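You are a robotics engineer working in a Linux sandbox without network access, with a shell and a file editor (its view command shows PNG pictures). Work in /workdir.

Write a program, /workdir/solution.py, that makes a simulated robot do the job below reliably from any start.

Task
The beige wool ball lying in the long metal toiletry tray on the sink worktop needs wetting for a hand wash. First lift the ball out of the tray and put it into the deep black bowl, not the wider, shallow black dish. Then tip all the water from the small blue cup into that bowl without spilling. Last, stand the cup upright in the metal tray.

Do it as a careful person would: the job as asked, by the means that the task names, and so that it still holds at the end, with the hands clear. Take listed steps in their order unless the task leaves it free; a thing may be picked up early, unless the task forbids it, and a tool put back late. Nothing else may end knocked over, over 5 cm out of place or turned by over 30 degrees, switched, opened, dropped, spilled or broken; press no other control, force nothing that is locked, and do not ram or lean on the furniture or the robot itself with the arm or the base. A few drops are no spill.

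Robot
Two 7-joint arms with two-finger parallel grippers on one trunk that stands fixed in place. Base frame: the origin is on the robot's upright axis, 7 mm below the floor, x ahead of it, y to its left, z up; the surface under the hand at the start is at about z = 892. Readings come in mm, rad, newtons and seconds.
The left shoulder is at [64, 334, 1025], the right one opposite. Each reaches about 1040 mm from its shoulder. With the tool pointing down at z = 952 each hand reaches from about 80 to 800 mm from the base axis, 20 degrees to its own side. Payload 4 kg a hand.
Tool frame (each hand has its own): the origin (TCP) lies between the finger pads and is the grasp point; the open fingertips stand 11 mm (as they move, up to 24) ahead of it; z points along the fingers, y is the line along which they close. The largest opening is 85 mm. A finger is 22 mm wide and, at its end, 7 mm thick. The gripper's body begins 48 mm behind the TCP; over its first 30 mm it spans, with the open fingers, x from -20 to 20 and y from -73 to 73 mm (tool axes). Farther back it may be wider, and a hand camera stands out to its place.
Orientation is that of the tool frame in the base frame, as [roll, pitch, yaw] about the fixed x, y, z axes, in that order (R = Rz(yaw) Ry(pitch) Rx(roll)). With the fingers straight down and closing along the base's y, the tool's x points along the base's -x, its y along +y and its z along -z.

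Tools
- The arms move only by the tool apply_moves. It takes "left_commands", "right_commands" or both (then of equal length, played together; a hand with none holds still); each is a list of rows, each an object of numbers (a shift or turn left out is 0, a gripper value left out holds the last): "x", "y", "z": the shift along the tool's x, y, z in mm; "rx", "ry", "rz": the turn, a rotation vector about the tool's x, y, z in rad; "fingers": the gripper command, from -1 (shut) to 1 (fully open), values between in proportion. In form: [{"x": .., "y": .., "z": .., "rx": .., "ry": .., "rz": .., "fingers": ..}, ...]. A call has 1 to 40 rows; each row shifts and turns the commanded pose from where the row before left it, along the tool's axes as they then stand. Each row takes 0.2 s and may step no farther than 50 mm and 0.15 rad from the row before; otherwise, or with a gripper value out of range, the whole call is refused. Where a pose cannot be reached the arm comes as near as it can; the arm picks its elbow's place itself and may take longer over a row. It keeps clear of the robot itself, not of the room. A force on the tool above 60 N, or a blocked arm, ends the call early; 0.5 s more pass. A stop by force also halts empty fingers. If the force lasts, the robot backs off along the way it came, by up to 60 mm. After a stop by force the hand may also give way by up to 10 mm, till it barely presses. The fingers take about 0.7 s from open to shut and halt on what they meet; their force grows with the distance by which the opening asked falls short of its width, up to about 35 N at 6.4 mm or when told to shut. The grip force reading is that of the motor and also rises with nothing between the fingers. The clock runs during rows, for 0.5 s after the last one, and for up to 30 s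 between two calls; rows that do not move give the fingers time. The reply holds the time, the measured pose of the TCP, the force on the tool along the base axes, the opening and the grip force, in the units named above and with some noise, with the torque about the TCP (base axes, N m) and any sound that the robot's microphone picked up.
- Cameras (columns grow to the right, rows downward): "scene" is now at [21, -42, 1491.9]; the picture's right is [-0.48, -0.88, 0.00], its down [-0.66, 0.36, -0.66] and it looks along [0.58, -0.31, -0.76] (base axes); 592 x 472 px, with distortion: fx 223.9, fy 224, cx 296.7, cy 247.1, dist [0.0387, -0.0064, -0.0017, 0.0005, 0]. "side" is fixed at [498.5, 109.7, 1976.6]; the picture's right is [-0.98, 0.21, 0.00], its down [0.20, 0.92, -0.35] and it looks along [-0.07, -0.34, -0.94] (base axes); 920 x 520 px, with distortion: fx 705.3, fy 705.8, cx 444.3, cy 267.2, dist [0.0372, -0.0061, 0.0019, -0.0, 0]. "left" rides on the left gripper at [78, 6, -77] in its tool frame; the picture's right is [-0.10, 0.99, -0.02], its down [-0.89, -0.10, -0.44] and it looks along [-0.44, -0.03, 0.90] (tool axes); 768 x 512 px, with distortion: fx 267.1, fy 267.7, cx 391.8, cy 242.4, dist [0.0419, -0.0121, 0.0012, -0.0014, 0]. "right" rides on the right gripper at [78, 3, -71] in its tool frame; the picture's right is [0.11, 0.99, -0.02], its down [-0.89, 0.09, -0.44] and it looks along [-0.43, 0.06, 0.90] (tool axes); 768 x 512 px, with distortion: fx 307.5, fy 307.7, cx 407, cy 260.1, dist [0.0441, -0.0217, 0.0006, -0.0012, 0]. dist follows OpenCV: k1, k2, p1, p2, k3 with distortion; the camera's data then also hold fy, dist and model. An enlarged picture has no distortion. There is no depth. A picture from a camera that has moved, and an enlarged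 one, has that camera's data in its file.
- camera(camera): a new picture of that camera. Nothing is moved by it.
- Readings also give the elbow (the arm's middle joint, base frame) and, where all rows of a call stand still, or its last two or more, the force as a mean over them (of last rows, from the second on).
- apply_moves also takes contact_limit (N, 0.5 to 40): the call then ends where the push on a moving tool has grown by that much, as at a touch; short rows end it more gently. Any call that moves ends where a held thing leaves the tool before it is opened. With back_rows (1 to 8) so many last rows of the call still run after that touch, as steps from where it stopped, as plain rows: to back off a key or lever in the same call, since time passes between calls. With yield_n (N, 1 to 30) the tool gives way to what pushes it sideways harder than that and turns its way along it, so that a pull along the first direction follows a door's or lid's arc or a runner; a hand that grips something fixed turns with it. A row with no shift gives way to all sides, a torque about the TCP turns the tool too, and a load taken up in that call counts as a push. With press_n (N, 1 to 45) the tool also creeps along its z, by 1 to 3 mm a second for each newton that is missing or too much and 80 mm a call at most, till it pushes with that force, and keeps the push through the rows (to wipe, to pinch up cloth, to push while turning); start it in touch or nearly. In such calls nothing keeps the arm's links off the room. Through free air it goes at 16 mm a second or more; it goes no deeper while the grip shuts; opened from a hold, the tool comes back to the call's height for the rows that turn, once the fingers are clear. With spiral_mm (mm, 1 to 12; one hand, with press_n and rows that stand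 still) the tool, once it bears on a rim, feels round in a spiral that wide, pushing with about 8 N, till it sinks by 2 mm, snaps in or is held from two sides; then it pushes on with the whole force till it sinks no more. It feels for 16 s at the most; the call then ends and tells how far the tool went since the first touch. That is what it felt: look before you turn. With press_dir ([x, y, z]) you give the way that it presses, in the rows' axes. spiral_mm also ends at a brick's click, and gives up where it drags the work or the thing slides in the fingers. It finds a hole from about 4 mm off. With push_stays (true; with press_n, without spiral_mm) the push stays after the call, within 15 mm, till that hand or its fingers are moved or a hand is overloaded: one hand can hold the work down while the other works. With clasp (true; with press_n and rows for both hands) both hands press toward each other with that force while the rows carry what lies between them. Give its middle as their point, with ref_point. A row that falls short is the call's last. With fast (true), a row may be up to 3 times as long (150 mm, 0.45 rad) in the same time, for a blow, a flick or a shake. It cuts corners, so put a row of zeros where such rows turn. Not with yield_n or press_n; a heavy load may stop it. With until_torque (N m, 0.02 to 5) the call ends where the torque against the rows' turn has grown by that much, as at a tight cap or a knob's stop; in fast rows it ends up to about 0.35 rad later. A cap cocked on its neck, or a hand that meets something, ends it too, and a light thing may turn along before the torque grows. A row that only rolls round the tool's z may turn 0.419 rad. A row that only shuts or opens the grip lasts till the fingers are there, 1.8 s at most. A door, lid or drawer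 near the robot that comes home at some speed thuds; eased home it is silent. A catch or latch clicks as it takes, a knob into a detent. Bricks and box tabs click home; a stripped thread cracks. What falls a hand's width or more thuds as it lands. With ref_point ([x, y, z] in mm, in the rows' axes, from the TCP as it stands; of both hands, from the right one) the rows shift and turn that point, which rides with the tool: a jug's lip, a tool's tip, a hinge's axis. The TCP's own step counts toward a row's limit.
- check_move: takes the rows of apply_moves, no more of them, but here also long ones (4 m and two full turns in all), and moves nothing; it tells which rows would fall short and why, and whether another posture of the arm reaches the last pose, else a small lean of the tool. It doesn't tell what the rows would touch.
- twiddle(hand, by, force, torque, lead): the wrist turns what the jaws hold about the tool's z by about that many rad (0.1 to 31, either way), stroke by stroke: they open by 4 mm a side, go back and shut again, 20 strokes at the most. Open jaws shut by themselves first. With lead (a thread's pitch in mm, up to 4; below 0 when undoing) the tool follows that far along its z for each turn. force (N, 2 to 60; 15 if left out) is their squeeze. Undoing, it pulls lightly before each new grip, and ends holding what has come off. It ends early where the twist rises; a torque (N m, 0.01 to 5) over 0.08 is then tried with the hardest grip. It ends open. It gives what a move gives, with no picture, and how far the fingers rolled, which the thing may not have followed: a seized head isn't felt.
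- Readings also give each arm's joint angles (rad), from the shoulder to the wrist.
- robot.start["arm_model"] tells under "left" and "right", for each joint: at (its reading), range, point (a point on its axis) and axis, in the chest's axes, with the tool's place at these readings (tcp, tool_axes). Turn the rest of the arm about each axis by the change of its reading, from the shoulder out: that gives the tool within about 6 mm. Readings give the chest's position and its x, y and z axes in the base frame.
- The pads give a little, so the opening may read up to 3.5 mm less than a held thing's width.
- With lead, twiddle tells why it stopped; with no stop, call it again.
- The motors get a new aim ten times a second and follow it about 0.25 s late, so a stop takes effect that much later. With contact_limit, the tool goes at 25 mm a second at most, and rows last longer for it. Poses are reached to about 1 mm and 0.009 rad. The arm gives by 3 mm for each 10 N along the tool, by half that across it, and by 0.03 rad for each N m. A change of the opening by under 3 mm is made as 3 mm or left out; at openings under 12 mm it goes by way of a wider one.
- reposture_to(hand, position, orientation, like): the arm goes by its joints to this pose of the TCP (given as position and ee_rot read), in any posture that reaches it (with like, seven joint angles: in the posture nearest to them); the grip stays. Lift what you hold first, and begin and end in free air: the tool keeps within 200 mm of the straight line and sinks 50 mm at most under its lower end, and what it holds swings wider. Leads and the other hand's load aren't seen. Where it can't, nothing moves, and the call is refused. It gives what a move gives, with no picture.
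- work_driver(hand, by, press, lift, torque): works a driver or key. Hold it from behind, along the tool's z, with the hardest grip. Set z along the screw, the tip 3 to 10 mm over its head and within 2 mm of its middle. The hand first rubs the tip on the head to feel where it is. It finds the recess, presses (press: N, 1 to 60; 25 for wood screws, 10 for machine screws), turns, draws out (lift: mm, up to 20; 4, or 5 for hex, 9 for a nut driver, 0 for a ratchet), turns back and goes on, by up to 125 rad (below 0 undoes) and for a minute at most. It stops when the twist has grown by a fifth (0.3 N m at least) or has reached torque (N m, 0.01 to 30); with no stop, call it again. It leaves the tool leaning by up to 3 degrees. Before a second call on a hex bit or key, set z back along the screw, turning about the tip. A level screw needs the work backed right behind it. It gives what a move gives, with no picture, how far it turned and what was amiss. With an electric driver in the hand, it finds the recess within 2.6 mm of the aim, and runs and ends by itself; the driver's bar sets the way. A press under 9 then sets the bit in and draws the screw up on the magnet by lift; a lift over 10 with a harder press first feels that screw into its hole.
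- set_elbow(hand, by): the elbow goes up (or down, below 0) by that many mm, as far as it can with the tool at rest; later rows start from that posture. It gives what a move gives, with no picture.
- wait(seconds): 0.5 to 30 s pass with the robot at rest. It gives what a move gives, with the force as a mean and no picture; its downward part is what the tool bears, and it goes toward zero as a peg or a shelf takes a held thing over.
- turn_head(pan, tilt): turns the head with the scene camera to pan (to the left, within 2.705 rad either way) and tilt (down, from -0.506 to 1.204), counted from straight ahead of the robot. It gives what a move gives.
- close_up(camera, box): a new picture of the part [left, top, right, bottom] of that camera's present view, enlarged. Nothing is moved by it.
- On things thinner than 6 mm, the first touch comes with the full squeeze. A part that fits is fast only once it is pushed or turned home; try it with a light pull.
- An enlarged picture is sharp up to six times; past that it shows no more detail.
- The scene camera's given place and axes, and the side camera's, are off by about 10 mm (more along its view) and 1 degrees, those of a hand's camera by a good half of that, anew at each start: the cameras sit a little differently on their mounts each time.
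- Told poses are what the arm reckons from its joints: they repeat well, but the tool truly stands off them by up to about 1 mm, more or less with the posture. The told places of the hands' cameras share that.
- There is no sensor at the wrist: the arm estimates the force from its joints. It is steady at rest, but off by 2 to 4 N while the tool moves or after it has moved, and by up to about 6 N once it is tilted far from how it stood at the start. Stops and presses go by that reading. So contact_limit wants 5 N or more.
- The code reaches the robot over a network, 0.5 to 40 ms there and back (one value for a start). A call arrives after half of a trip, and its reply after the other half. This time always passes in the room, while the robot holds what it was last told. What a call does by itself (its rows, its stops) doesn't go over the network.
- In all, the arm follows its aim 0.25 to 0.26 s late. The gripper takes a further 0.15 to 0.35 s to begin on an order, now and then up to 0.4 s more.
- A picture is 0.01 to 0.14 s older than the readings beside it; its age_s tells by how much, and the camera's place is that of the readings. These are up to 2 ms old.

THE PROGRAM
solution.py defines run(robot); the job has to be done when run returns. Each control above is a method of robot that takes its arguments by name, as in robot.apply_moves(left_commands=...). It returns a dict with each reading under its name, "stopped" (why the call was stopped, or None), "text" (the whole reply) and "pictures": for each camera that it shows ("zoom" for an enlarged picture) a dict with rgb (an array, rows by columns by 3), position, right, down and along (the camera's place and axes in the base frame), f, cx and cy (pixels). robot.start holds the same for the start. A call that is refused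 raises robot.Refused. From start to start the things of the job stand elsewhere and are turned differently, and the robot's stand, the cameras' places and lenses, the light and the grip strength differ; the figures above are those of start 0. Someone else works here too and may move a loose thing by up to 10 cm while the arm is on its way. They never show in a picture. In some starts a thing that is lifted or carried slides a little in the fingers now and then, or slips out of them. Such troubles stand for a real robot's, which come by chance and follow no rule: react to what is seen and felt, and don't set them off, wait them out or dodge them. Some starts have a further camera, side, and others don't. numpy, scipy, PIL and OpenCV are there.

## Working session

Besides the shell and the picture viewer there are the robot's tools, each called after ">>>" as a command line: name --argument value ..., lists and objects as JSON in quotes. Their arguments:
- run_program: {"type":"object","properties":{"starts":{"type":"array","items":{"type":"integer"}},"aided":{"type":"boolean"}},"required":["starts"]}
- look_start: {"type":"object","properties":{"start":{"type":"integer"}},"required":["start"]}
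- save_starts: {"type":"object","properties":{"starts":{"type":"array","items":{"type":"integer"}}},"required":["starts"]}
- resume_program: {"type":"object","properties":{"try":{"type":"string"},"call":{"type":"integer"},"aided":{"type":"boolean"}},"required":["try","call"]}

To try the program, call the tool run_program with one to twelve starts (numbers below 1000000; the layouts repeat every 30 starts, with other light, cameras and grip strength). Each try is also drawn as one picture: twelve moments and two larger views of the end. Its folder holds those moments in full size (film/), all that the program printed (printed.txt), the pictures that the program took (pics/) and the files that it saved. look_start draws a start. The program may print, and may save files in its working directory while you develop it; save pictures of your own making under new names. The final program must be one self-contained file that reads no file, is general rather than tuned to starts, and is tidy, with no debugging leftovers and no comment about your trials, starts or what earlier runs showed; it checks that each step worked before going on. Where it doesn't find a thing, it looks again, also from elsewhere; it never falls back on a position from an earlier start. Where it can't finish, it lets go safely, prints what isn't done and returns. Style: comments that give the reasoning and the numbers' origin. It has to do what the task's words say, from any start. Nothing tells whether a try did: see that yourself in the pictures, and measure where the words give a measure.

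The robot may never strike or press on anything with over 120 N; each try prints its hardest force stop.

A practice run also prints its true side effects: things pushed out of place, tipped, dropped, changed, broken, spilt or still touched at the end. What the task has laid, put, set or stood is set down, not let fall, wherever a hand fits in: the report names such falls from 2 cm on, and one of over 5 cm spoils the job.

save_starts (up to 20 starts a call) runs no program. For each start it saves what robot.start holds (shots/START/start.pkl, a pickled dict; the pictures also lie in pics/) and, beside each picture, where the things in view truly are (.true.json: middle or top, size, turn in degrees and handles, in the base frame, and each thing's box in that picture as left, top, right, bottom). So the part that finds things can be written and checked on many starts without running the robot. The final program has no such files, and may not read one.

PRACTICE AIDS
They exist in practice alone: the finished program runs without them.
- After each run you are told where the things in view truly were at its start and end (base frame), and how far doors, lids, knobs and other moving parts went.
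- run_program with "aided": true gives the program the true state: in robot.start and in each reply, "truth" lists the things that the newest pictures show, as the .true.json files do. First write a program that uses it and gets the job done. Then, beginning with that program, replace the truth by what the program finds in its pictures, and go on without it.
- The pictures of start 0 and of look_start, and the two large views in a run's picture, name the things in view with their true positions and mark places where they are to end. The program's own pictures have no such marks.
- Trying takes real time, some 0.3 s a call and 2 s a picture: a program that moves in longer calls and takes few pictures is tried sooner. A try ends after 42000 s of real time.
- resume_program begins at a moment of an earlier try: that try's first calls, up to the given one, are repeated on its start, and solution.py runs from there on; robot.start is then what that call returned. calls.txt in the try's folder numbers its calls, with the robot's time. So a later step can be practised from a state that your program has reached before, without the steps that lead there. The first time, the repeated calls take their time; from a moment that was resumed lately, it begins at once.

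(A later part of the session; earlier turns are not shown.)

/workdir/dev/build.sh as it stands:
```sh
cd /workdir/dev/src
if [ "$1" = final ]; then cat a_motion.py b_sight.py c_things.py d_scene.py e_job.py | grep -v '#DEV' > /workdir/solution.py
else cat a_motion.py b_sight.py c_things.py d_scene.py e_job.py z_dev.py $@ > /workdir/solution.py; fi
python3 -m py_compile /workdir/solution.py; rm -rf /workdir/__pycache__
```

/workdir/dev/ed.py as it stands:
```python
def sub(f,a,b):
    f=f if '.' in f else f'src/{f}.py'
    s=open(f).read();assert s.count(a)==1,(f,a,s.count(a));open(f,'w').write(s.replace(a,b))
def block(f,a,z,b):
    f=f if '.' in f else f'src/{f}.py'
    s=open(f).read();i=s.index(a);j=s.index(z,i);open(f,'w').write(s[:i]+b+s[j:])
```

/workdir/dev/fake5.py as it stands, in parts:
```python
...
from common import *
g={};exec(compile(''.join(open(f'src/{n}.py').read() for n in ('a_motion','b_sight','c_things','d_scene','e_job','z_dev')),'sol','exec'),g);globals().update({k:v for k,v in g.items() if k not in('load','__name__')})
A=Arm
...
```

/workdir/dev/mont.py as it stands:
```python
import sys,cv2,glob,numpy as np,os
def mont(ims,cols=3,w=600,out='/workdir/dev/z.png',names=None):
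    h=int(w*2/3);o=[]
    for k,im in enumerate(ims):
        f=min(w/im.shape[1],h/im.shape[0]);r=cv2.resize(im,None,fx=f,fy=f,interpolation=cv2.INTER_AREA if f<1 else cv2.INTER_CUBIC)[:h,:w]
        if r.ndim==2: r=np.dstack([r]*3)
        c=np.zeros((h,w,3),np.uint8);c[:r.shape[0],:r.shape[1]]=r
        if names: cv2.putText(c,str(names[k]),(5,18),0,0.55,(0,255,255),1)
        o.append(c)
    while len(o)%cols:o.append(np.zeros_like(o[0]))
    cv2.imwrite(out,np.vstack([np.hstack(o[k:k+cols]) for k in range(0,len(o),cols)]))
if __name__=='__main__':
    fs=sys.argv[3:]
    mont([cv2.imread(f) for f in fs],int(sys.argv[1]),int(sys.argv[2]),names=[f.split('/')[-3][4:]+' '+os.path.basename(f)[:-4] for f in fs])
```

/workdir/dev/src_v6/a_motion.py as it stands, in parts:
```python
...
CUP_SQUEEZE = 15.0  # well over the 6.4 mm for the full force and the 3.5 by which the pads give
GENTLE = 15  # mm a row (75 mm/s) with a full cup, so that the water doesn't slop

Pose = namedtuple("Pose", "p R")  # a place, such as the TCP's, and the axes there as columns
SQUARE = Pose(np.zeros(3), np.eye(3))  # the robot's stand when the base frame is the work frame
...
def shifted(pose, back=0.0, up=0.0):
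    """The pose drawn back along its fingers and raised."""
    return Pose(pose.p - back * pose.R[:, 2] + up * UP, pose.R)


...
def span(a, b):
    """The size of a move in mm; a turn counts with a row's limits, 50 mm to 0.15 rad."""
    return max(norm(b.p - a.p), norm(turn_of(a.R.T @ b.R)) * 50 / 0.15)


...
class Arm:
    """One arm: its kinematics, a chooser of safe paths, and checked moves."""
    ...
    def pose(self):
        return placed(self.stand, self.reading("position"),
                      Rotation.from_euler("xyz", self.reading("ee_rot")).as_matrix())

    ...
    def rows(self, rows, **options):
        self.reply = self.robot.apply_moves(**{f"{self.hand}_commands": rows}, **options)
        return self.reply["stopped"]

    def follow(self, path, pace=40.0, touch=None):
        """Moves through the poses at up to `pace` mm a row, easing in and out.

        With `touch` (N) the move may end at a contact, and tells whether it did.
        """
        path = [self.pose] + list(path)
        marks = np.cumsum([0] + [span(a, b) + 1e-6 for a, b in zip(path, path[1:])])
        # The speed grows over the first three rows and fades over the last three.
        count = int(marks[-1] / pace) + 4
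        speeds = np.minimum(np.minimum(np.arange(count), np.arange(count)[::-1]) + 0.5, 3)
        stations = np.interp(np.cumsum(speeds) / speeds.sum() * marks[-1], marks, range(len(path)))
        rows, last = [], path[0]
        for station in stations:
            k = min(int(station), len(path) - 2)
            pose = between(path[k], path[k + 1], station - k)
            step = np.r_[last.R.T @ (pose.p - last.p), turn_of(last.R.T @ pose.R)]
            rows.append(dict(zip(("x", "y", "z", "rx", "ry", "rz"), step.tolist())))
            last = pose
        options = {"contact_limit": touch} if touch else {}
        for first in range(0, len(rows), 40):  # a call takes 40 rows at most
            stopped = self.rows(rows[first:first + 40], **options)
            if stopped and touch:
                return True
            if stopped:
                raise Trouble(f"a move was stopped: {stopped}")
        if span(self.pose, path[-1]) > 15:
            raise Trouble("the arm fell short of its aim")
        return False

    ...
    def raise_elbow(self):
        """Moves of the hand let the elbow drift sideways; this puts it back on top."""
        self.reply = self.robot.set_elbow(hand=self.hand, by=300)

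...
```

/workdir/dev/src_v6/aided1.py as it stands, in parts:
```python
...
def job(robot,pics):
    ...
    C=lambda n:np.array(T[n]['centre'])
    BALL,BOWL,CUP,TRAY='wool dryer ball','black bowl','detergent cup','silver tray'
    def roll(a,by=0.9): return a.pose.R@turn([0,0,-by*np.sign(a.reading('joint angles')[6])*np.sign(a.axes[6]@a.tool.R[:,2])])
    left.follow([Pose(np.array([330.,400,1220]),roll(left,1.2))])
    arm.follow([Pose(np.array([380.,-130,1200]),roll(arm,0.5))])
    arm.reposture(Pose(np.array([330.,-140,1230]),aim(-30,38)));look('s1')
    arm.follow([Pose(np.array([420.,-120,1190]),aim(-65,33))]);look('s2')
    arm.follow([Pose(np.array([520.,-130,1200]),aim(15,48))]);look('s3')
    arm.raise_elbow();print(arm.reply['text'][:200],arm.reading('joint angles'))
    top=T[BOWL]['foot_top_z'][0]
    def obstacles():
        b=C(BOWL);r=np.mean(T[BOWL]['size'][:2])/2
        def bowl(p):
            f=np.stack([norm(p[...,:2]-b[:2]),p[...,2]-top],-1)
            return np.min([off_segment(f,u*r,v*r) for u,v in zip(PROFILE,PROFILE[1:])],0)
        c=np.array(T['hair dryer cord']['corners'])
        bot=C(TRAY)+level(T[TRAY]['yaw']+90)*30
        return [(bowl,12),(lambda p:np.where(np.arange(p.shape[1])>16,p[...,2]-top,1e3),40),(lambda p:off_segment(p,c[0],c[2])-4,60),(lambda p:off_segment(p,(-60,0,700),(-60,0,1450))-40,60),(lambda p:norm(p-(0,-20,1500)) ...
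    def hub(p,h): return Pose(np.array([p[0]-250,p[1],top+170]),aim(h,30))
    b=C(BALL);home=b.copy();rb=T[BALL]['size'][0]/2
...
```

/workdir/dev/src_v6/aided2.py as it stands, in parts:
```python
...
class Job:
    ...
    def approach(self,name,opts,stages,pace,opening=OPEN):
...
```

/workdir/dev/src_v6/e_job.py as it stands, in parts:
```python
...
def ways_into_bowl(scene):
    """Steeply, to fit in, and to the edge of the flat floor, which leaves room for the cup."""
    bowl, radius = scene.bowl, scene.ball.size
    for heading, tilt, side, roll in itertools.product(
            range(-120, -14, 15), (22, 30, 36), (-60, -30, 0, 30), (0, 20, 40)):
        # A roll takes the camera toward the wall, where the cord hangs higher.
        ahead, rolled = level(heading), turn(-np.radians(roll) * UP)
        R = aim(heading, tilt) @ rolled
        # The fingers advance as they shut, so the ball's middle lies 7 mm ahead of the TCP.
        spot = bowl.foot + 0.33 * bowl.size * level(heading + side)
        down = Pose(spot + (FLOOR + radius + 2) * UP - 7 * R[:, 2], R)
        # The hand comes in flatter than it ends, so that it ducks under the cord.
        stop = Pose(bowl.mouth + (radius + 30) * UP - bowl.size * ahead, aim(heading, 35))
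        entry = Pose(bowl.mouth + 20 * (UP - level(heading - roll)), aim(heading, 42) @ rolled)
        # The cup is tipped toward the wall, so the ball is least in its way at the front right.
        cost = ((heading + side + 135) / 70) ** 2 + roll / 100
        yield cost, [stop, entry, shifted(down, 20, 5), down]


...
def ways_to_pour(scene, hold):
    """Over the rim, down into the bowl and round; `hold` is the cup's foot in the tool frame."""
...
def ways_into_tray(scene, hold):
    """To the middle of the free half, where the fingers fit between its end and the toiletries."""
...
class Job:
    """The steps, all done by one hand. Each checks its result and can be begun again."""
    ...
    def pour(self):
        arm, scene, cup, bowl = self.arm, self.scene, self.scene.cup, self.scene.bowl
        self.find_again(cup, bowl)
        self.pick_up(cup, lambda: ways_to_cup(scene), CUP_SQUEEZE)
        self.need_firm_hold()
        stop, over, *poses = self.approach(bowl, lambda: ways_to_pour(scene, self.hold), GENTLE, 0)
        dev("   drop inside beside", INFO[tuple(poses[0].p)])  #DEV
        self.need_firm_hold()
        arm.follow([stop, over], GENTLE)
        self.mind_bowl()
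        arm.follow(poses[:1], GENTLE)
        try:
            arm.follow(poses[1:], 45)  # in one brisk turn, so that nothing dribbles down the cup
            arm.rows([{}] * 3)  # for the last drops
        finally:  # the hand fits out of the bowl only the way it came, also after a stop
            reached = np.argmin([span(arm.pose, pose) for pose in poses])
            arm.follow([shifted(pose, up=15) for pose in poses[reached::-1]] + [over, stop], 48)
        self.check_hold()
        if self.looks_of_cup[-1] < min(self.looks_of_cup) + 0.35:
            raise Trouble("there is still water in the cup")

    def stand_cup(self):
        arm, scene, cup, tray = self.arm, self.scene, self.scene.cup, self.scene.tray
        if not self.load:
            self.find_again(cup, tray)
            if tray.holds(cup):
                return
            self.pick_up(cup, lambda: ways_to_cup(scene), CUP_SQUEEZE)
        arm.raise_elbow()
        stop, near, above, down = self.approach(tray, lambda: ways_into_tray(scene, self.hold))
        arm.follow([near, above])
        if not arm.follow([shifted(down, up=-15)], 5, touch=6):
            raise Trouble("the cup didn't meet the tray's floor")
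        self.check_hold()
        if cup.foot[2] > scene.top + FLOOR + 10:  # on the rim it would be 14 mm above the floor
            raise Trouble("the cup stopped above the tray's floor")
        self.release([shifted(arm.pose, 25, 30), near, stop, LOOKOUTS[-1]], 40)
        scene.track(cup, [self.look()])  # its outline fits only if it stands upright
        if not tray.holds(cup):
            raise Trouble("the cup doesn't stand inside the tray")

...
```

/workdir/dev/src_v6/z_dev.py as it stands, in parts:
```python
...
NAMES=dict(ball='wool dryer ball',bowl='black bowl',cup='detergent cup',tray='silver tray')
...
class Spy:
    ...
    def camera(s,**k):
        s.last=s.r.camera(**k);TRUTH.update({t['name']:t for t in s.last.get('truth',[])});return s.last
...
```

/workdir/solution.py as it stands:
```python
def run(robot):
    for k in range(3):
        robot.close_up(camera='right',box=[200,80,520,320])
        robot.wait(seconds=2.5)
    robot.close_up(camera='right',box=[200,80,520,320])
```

>>> resume_program --try "062_start28" --call 60

```text
start 28: the program ran to its end; ended at 128 s after 7 calls; force stops 0; side effects: detergent cup is still touched; something was spilt; picture: runs/064_start28/film.png
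truly, at the start (base frame, mm): wool dryer ball middle [938.0, -33.0, 894.0], turned 23.0 degrees; black bowl middle [659.0, -93.0, 898.0], turned -177.0 degrees; detergent cup middle [510.0, -78.0, 873.0], turned 105.0 degrees; silver tray middle [954.0, -115.0, 867.0], turned -177.0 degrees; hair dryer cord middle [505.0, -214.0, 882.0]
truly, at the end (base frame, mm): wool dryer ball middle [676.0, -122.0, 895.0], turned -22.0 degrees; black bowl middle [659.0, -93.0, 898.0], turned -177.0 degrees; detergent cup middle [522.0, -55.0, 986.0], turned 160.0 degrees; silver tray middle [954.0, -115.0, 867.0], turned -177.0 degrees; hair dryer cord middle [505.0, -214.0, 882.0]; hair drawer middle [593.0, -145.0, 736.0], slid to 0.0 (shut 0.0, open 349.0); hair dryer stand middle [819.0, -192.0, 1125.0], turned -177.0 degrees; hair oil bottle middle [948.0, -143.0, 935.0], turned -107.0 degrees
truly, parts that move: hair drawer slides from 0 (shut) to 349 (open) mm: 0 at the start, 0 to 0 on the way, 0 at the end
```

```bash
cd /workdir/dev; python3 mont.py 2 900 ../runs/064_start28/pics/*zoom.png
```

```text
(no output)
```

View /workdir/dev/z.png

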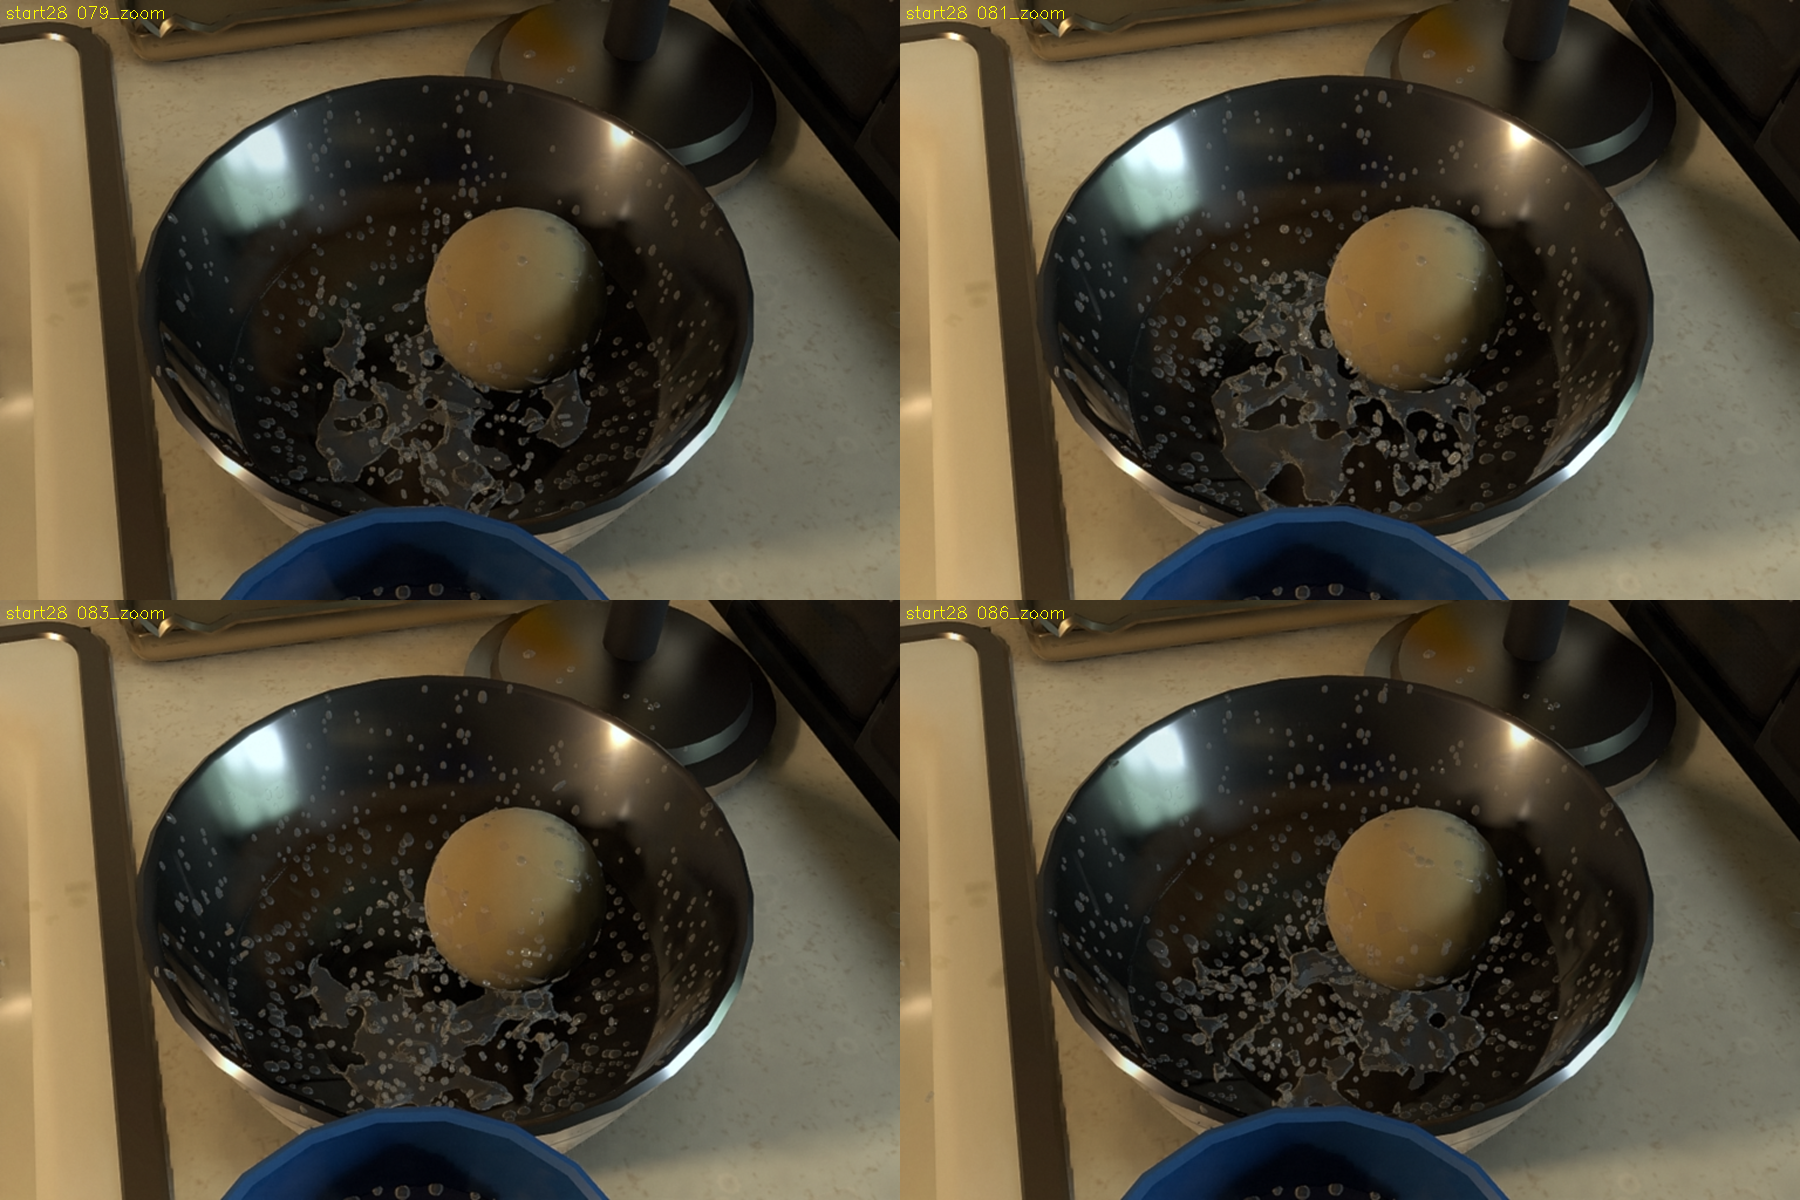

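```bash
cd /workdir/dev; python3 mont.py 4 480 $(ls ../runs/044_start8/pics/*zoom.png | tail -6 | sed -n '1p;3p;5p;6p') $(ls ../runs/045_start8/pics/*zoom.png | tail -6 | sed -n '1p;2p;4p;6p')
```

```text
(no output)
```

View /workdir/dev/z.png

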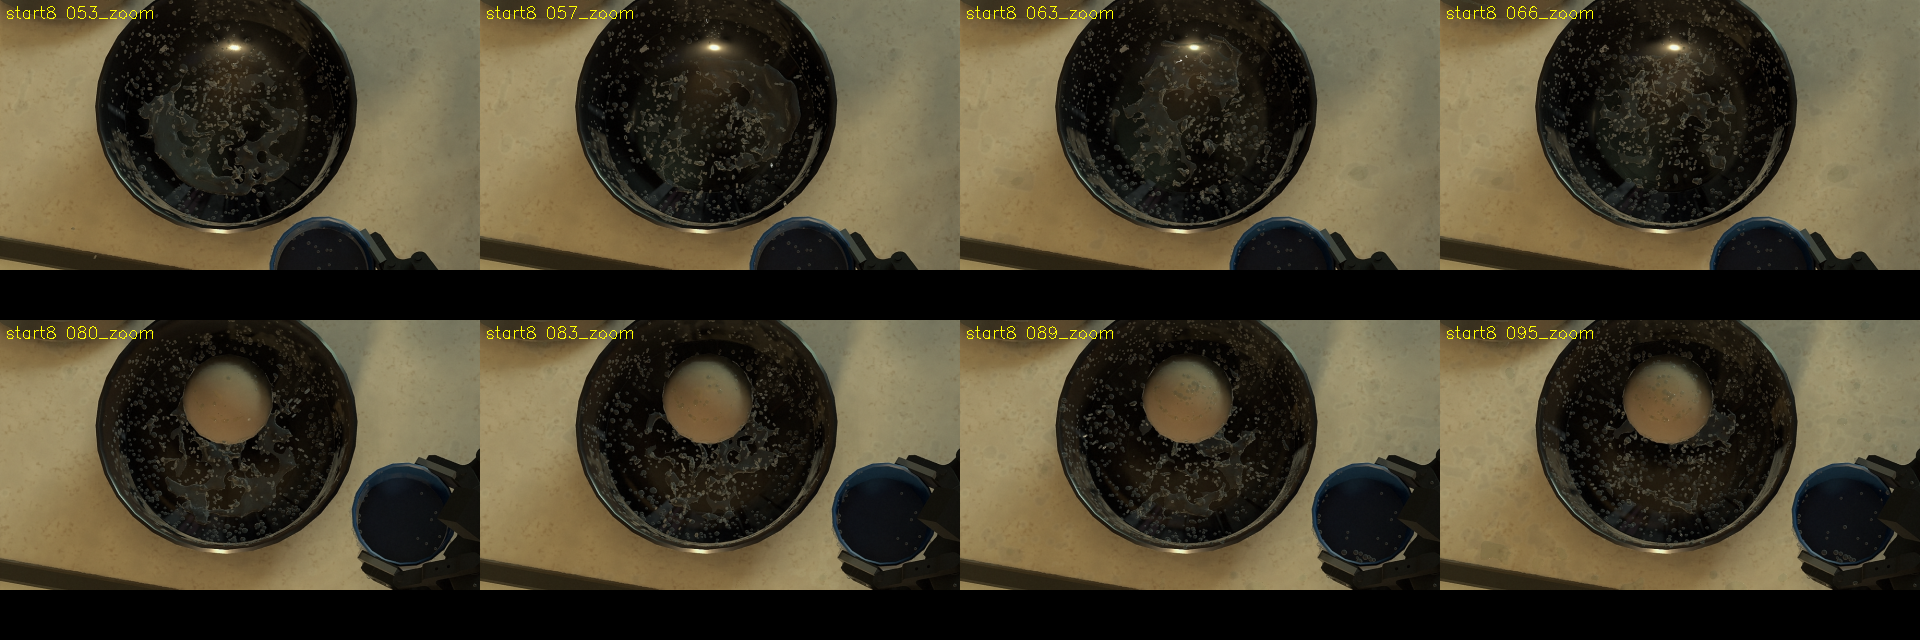

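```bash
cd /workdir/dev; cat > src/pt3.py <<'E'


def from_truth(job):
    S=job.scene;T={};job.arm=Arm(job.robot,'right',SQUARE)
    for c in ('scene','right'): T.update({t['name']:t for t in job.robot.camera(camera=c)['truth']})
    S.top=T[NAMES['bowl']]['foot_top_z'][0]
    for C in (Cup,Bowl,Ball):
        t=T[NAMES[C.NAME]];r=np.mean(t['size'][:2])/2;setattr(S,C.NAME,C(np.r_[t['centre'][:2],S.top if C is Bowl else t['centre'][2]-C.HEIGHT*r/2,r],[]))
    job.hold=(S.cup.foot-job.arm.pose.p)@job.arm.pose.R
def run(robot):
    job=Job(robot);from_truth(job);arm,S=job.arm,job.scene;here=arm.pose
    _,(stop,over,*poses)=min(((c,w) for c,w in ways_to_pour(S,job.hold) if span(here,w[0])<25),key=lambda a:a[0])
    arm.follow([stop,over],GENTLE);arm.follow(poses[:1],GENTLE)
    tip(job,poses)
    arm.follow([shifted(pose,up=15) for pose in poses[::-1]]+[over,stop],48)
    for k in range(2):
        robot.close_up(camera='right',box=[200,80,520,320]);robot.wait(seconds=6)
def tip(job,poses):
    job.arm.follow(poses[1:4],45);job.arm.follow(poses[4:16],6);job.arm.follow(poses[16:],45)
E
bash build.sh pt3.py
```

```text
(no output)
```

>>> resume_program --try "062_start28" --call 53 --aided true

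```text
start 28: the program ran to its end; ended at 155 s after 15 calls; force stops 0; side effects: spilled 3 ml or g; detergent cup is still touched; something was spilt; picture: runs/065_start28/film.png
truly, at the start (base frame, mm): wool dryer ball middle [938.0, -33.0, 894.0], turned 23.0 degrees; black bowl middle [659.0, -93.0, 898.0], turned -177.0 degrees; detergent cup middle [510.0, -78.0, 873.0], turned 105.0 degrees; silver tray middle [954.0, -115.0, 867.0], turned -177.0 degrees; hair dryer cord middle [505.0, -214.0, 882.0]
truly, at the end (base frame, mm): wool dryer ball middle [677.0, -121.0, 896.0], turned -24.0 degrees; black bowl middle [659.0, -93.0, 898.0], turned -177.0 degrees; detergent cup middle [521.0, -57.0, 987.0], turned 160.0 degrees; silver tray middle [954.0, -115.0, 867.0], turned -177.0 degrees; hair dryer cord middle [505.0, -214.0, 882.0]; hair drawer middle [593.0, -145.0, 736.0], slid to 0.0 (shut 0.0, open 349.0); hair dryer stand middle [819.0, -192.0, 1125.0], turned -177.0 degrees; hair oil bottle middle [948.0, -143.0, 935.0], turned -107.0 degrees
truly, parts that move: hair dryer switch slides from 0 (shut) to 22 (open) mm: 0 at the start, 0 to 0 on the way, 0 at the end; cold tap turns from 0 (shut) to 120 (open) degrees: 0 at the start, 0 to 0 on the way, 0 at the end; faucet spout turns from -40 (shut) to 40 (open) degrees: 0 at the start, 0 to 0 on the way, 0 at the end; hair drawer slides from 0 (shut) to 349 (open) mm: 0 at the start, 0 to 0 on the way, 0 at the end; hot tap turns from 0 (shut) to 120 (open) degrees: 0 at the start, 0 to 0 on the way, 0 at the end; washing machine power button slides from 0 (shut) to 4 (open) mm: -0 at the start, -0 to -0 on the way, -0 at the end
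```

```bash
cd /workdir/dev; cat > src/mid.py <<'E'

_pour=Job.pour
def pour(self):
    _pour(self)
    for k in range(2):
        self.robot.close_up(camera='right',box=[200,80,560,320]);self.robot.wait(seconds=4)
Job.pour=pour
E
bash build.sh mid.py; sed -i 's/bowl.foot + 0.33 \* bowl.size/bowl.foot + 0.0 * bowl.size/' ../solution.py; grep -c '0.0 \* bowl.size' ../solution.py
```

```text
1
```

>>> run_program --starts '[28,88]' --aided true

```text
start 28: the program ran to its end; ended at 140 s after 74 calls; force stops 0; side effects: something was spilt; picture: runs/066_start28/film.png
truly, at the start (base frame, mm): wool dryer ball middle [938.0, -33.0, 894.0], turned 23.0 degrees; black bowl middle [659.0, -93.0, 898.0], turned -177.0 degrees; detergent cup middle [510.0, -78.0, 873.0], turned 105.0 degrees; silver tray middle [954.0, -115.0, 867.0], turned -177.0 degrees; hair dryer cord middle [505.0, -214.0, 882.0]
truly, at the end (base frame, mm): wool dryer ball middle [664.0, -89.0, 895.0], turned -25.0 degrees; black bowl middle [659.0, -93.0, 898.0], turned -177.0 degrees; detergent cup middle [949.0, -47.0, 877.0], turned 167.0 degrees; silver tray middle [954.0, -115.0, 867.0], turned -177.0 degrees; hair dryer switch middle [795.0, -193.0, 1414.0], slid to 0.0 (shut 0.0, open 22.0); hair dryer middle [830.0, -182.0, 1409.0], turned 166.0 degrees; hair dryer stand middle [819.0, -192.0, 1125.0], turned -177.0 degrees; hair dryer cord middle [505.0, -214.0, 882.0]; hair oil bottle middle [948.0, -143.0, 935.0], turned -107.0 degrees
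truly, parts that move: hair dryer switch slides from 0 (shut) to 22 (open) mm: 0 at the start, 0 to 0 on the way, 0 at the end; cold tap turns from 0 (shut) to 120 (open) degrees: 0 at the start, 0 to 0 on the way, 0 at the end; faucet spout turns from -40 (shut) to 40 (open) degrees: 0 at the start, 0 to 0 on the way, 0 at the end; hair drawer slides from 0 (shut) to 349 (open) mm: 0 at the start, 0 to 0 on the way, 0 at the end; hot tap turns from 0 (shut) to 120 (open) degrees: 0 at the start, 0 to 0 on the way, 0 at the end
All steps are done.

start 88: the program ran to its end; ended at 141 s after 74 calls; force stops 0; side effects: spilled 5 ml or g; something was spilt; picture: runs/066_start88/film.png
truly, at the start (base frame, mm): wool dryer ball middle [938.0, -33.0, 894.0], turned 23.0 degrees; black bowl middle [659.0, -93.0, 898.0], turned -177.0 degrees; detergent cup middle [510.0, -78.0, 873.0], turned 105.0 degrees; silver tray middle [954.0, -115.0, 867.0], turned -177.0 degrees; hair dryer cord middle [505.0, -214.0, 882.0]
truly, at the end (base frame, mm): wool dryer ball middle [666.0, -90.0, 895.0], turned -27.0 degrees; black bowl middle [659.0, -93.0, 898.0], turned -177.0 degrees; detergent cup middle [947.0, -46.0, 877.0], turned 163.0 degrees; silver tray middle [954.0, -115.0, 867.0], turned -177.0 degrees; hair dryer switch middle [795.0, -193.0, 1414.0], slid to 0.0 (shut 0.0, open 22.0); hair dryer middle [830.0, -182.0, 1409.0], turned 166.0 degrees; hair dryer stand middle [819.0, -192.0, 1125.0], turned -177.0 degrees; hair dryer cord middle [505.0, -214.0, 882.0]; hair oil bottle middle [948.0, -143.0, 935.0], turned -107.0 degrees
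truly, parts that move: hair dryer switch slides from 0 (shut) to 22 (open) mm: 0 at the start, 0 to 0 on the way, 0 at the end; cold tap turns from 0 (shut) to 120 (open) degrees: 0 at the start, 0 to 0 on the way, 0 at the end; faucet spout turns from -40 (shut) to 40 (open) degrees: 0 at the start, 0 to 0 on the way, 0 at the end; hair drawer slides from 0 (shut) to 349 (open) mm: 0 at the start, 0 to 0 on the way, 0 at the end; hot tap turns from 0 (shut) to 120 (open) degrees: 0 at the start, 0 to 0 on the way, 0 at the end
All steps are done.
```

```bash
cd /workdir/dev; python3 mont.py 3 620 $(ls ../runs/06[56]_start*/pics/*zoom.png); grep -h 'drop inside' ../runs/066*/log.txt
```

```text
   drop inside beside [-2. 27. 15.]
   drop inside beside [-0. 27. 14.]
```

View /workdir/dev/z.png

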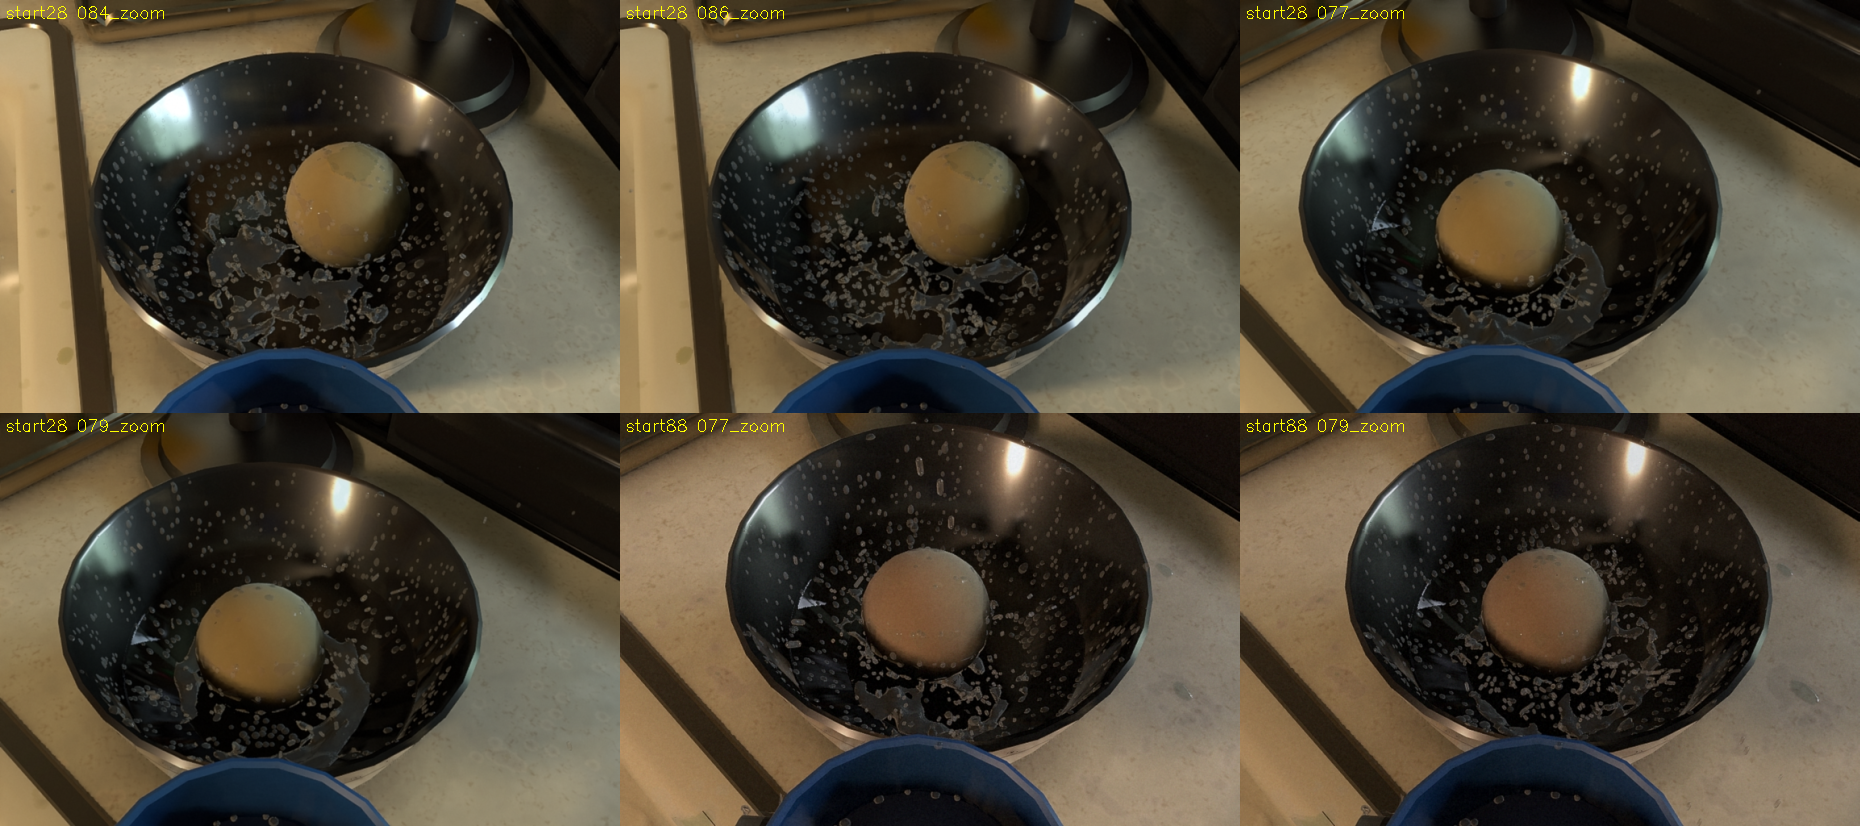

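```bash
cd /workdir/dev; python3 - <<'E'
from ed import *
sub('a_motion',"""so that the water doesn't slop
""","""so that the water doesn't slop
BRISK = 80  # mm a row once it is empty
""")
sub('a_motion','''{"contact_limit": touch} if touch else {}''','''{"contact_limit": touch} if touch else {"fast": pace > 50}''')
sub('e_job',"""            arm.rows([{}] * 3)  # for the last drops
""","")
sub('e_job',"+ [over, stop], 48)","+ [over, stop], BRISK)")
sub('e_job',"""        arm.raise_elbow()
        stop, near, above, down = self.approach(tray, lambda: ways_into_tray(scene, self.hold))
        arm.follow([near, above])
""","""        _, near, above, down = self.approach(tray, lambda: ways_into_tray(scene, self.hold), BRISK)
        arm.follow([near, above], BRISK)
""")
sub('e_job',"near, stop, LOOKOUTS[-1]], 40)","near, shifted(near, 20, 40)], BRISK)")
E
(python3 fake5.py $(seq 0 2 29) > o1.txt 2>&1 &  python3 fake5.py $(seq 1 2 29) > o2.txt 2>&1; wait); sort -n o1.txt o2.txt | awk -F'|' '{printf "%s|", substr($1,1,8); for(i=4;i<=NF;i++) printf "%s|",$i; print ""}'
```

```text
  0 r 0 | h -45 n 51 b 16 c 55 p0.19[-15.  35.  29.] | h -40 n  9 b 45 c143 p0.42 | sur c145 p0.06 | sta c143 p0.82|
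  1 r 0 | h -90 n 60 b  7 c 21 p0.22[-3. 32. 16.] | h -40 n  9 b 67 c142 p0.31 | sur c170 p0.06 | sta c166 p0.89|
  2 r 0 | h -15 n 48 b 10 c106 p0.40[-19.  28.  34.] | h -15 n  7 b 43 c112 p0.41 | sur c172 p0.06 | sta c141 p0.87|
  3 r 0 | h -75 n 55 b  8 c 14 p0.38[-4. 33. 20.] | h -25 n 10 b 68 c103 p0.37 | sur c185 p0.05 | sta c149 p0.79|
  4 r 0 | h -45 n 60 b 16 c111 p0.28[-15.  35.  28.] | h -40 n  8 b 49 c145 p0.51 | sur c145 p0.06 | sta c146 p0.93|
  5 r 0 | h -30 n 60 b 11 c112 p0.33[-14.  36.  30.] | h -30 n  9 b 47 c146 p0.37 | sur c149 p0.06 | sta c150 p1.06|
  6 r 0 | h -75 n 35 b  7 c  9 p0.22[-3. 37. 15.] | h -15 n  6 b 68 c 97 p0.21 | sur c150 p0.05 | sta c101 p0.47|
  7 r 0 | h -30 n 60 b  9 c 99 p0.32[-14.  35.  29.] | h -25 n 10 b 51 c155 p0.43 | sur c208 p0.06 | sta c200 p1.13|
  8 r 0 | h -15 n 48 b  9 c108 p0.38[-19.  28.  34.] | h -15 n  8 b 43 c106 p0.57 | sur c115 p0.05 | sta c106 p0.70|
  9 r 0 | h -15 n 48 b  8 c 94 p0.33[-20.  29.  35.] | h -25 n  8 b 43 c 82 p0.40 | sur c108 p0.06 | sta c83 p0.84|
 10 r 0 | h -60 n 60 b  8 c 30 p0.11[-10.  28.  31.] | h -40 n  8 b 67 c113 p0.39 | sur c158 p0.06 | sta c158 p0.88|
 11 r 0 | h -30 n 59 b 11 c106 p0.21[-17.  35.  34.] | h -30 n  8 b 43 c131 p0.22 | sur c169 p0.06 | sta c170 p1.04|
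 12 r 0 | h -75 n 63 b  8 c 10 p0.30[-7. 33. 27.] | h -35 n  9 b 68 c106 p0.31 | sur c126 p0.06 | sta c115 p0.79|
 13 r 0 | h -30 n 60 b 10 c 50 p0.26[-14.  36.  30.] | h -25 n 10 b 54 c133 p0.44 | sur c156 p0.06 | sta c151 p0.99|
 14 r 0 | h -30 n 59 b 11 c115 p0.18[-18.  36.  35.] | h -30 n  9 b 51 c151 p0.25 | sur c155 p0.06 | sta c156 p1.01|
 15 r 0 | h -60 n 60 b  9 c 29 p0.37[-7. 29. 26.] | h -35 n  8 b 67 c123 p0.48 | sur c183 p0.06 | sta c176 p0.99|
 16 r 0 | h -30 n 60 b 13 c 92 p0.37[-18.  29.  35.] | h -30 n  9 b 43 c142 p0.44 | sur c172 p0.05 | sta c142 p0.82|
 17 r 0 | h -30 n 72 b 11 c 79 p0.26[-14.  36.  30.] | h -30 n  9 b 43 c136 p0.29 | sur c143 p0.06 | sta c144 p1.01|
 18 r 0 | h -45 n 72 b 10 c 22 p0.45[-15.  31.  37.] | h -25 n  9 b 61 c 79 p0.51 | sur c157 p0.05 | sta c118 p0.76|
 19 r 0 | h -30 n 62 b 10 c 45 p0.22[-17.  35.  34.] | h -25 n 10 b 49 c136 p0.30 | sur c173 p0.06 | sta c173 p1.00|
 20 r 0 | h -75 n 49 b  9 c -1 p0.18[-11.  21.  33.] | h -25 n  9 b 68 c 85 p0.16 | sur c120 p0.06 | sta c85 p0.64|
 21 r 0 | h -30 n 60 b 12 c 40 p0.38[-19.  29.  36.] | h -20 n  5 b 43 c 83 p0.42 | sur c189 p0.06 | sta c112 p0.60|
 22 r 0 | h -60 n 59 b  8 c  8 p0.28[-4. 36. 18.] | h -15 n  8 b 68 c 95 p0.27 | sur c138 p0.06 | sta c95 p0.62|
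 23 r 0 | h -75 n 41 b  7 c  2 p0.26[-4. 39. 15.] | h -10 n  6 b 68 c 96 p0.25 | sur c181 p0.05 | sta c104 p0.50|
 24 r 0 | h -45 n 61 b 16 c111 p0.20[-15.  35.  29.] | h -40 n  8 b 52 c153 p0.35 | sur c153 p0.06 | sta c154 p1.02|
 25 r 0 | h -30 n 72 b 10 c 36 p0.29[-21.  29.  42.] | h -25 n  8 b 45 c 58 p0.30 | sur c179 p0.06 | sta c135 p0.86|
 26 r 0 | h -15 n 48 b 15 c104 p0.33[-15.  36.  29.] | h -15 n  8 b 43 c125 p0.40 | sur c178 p0.06 | sta c170 p0.80|
 27 l 1 | h -30 n 72 b 11 c104 p0.28[-19.  30.  37.] | h -25 n  7 b 43 c162 p0.30 | sur c148 p0.29 | sta c286 p1.04|
 28 r 0 | h -15 n 48 b  8 c 97 p0.48[-6. 36. 23.] | h -10 n  4 b 42 c 97 p0.38 | sur c128 p0.06 | sta c97 p0.42|
 29 r 0 | h -30 n 60 b 12 c130 p0.39[-18.  29.  36.] | h -30 n  8 b 43 c122 p0.42 | sur c138 p0.06 | sta c122 p0.98|
```

```bash
cd /workdir/dev; bash build.sh; echo built
```

```text
built
```

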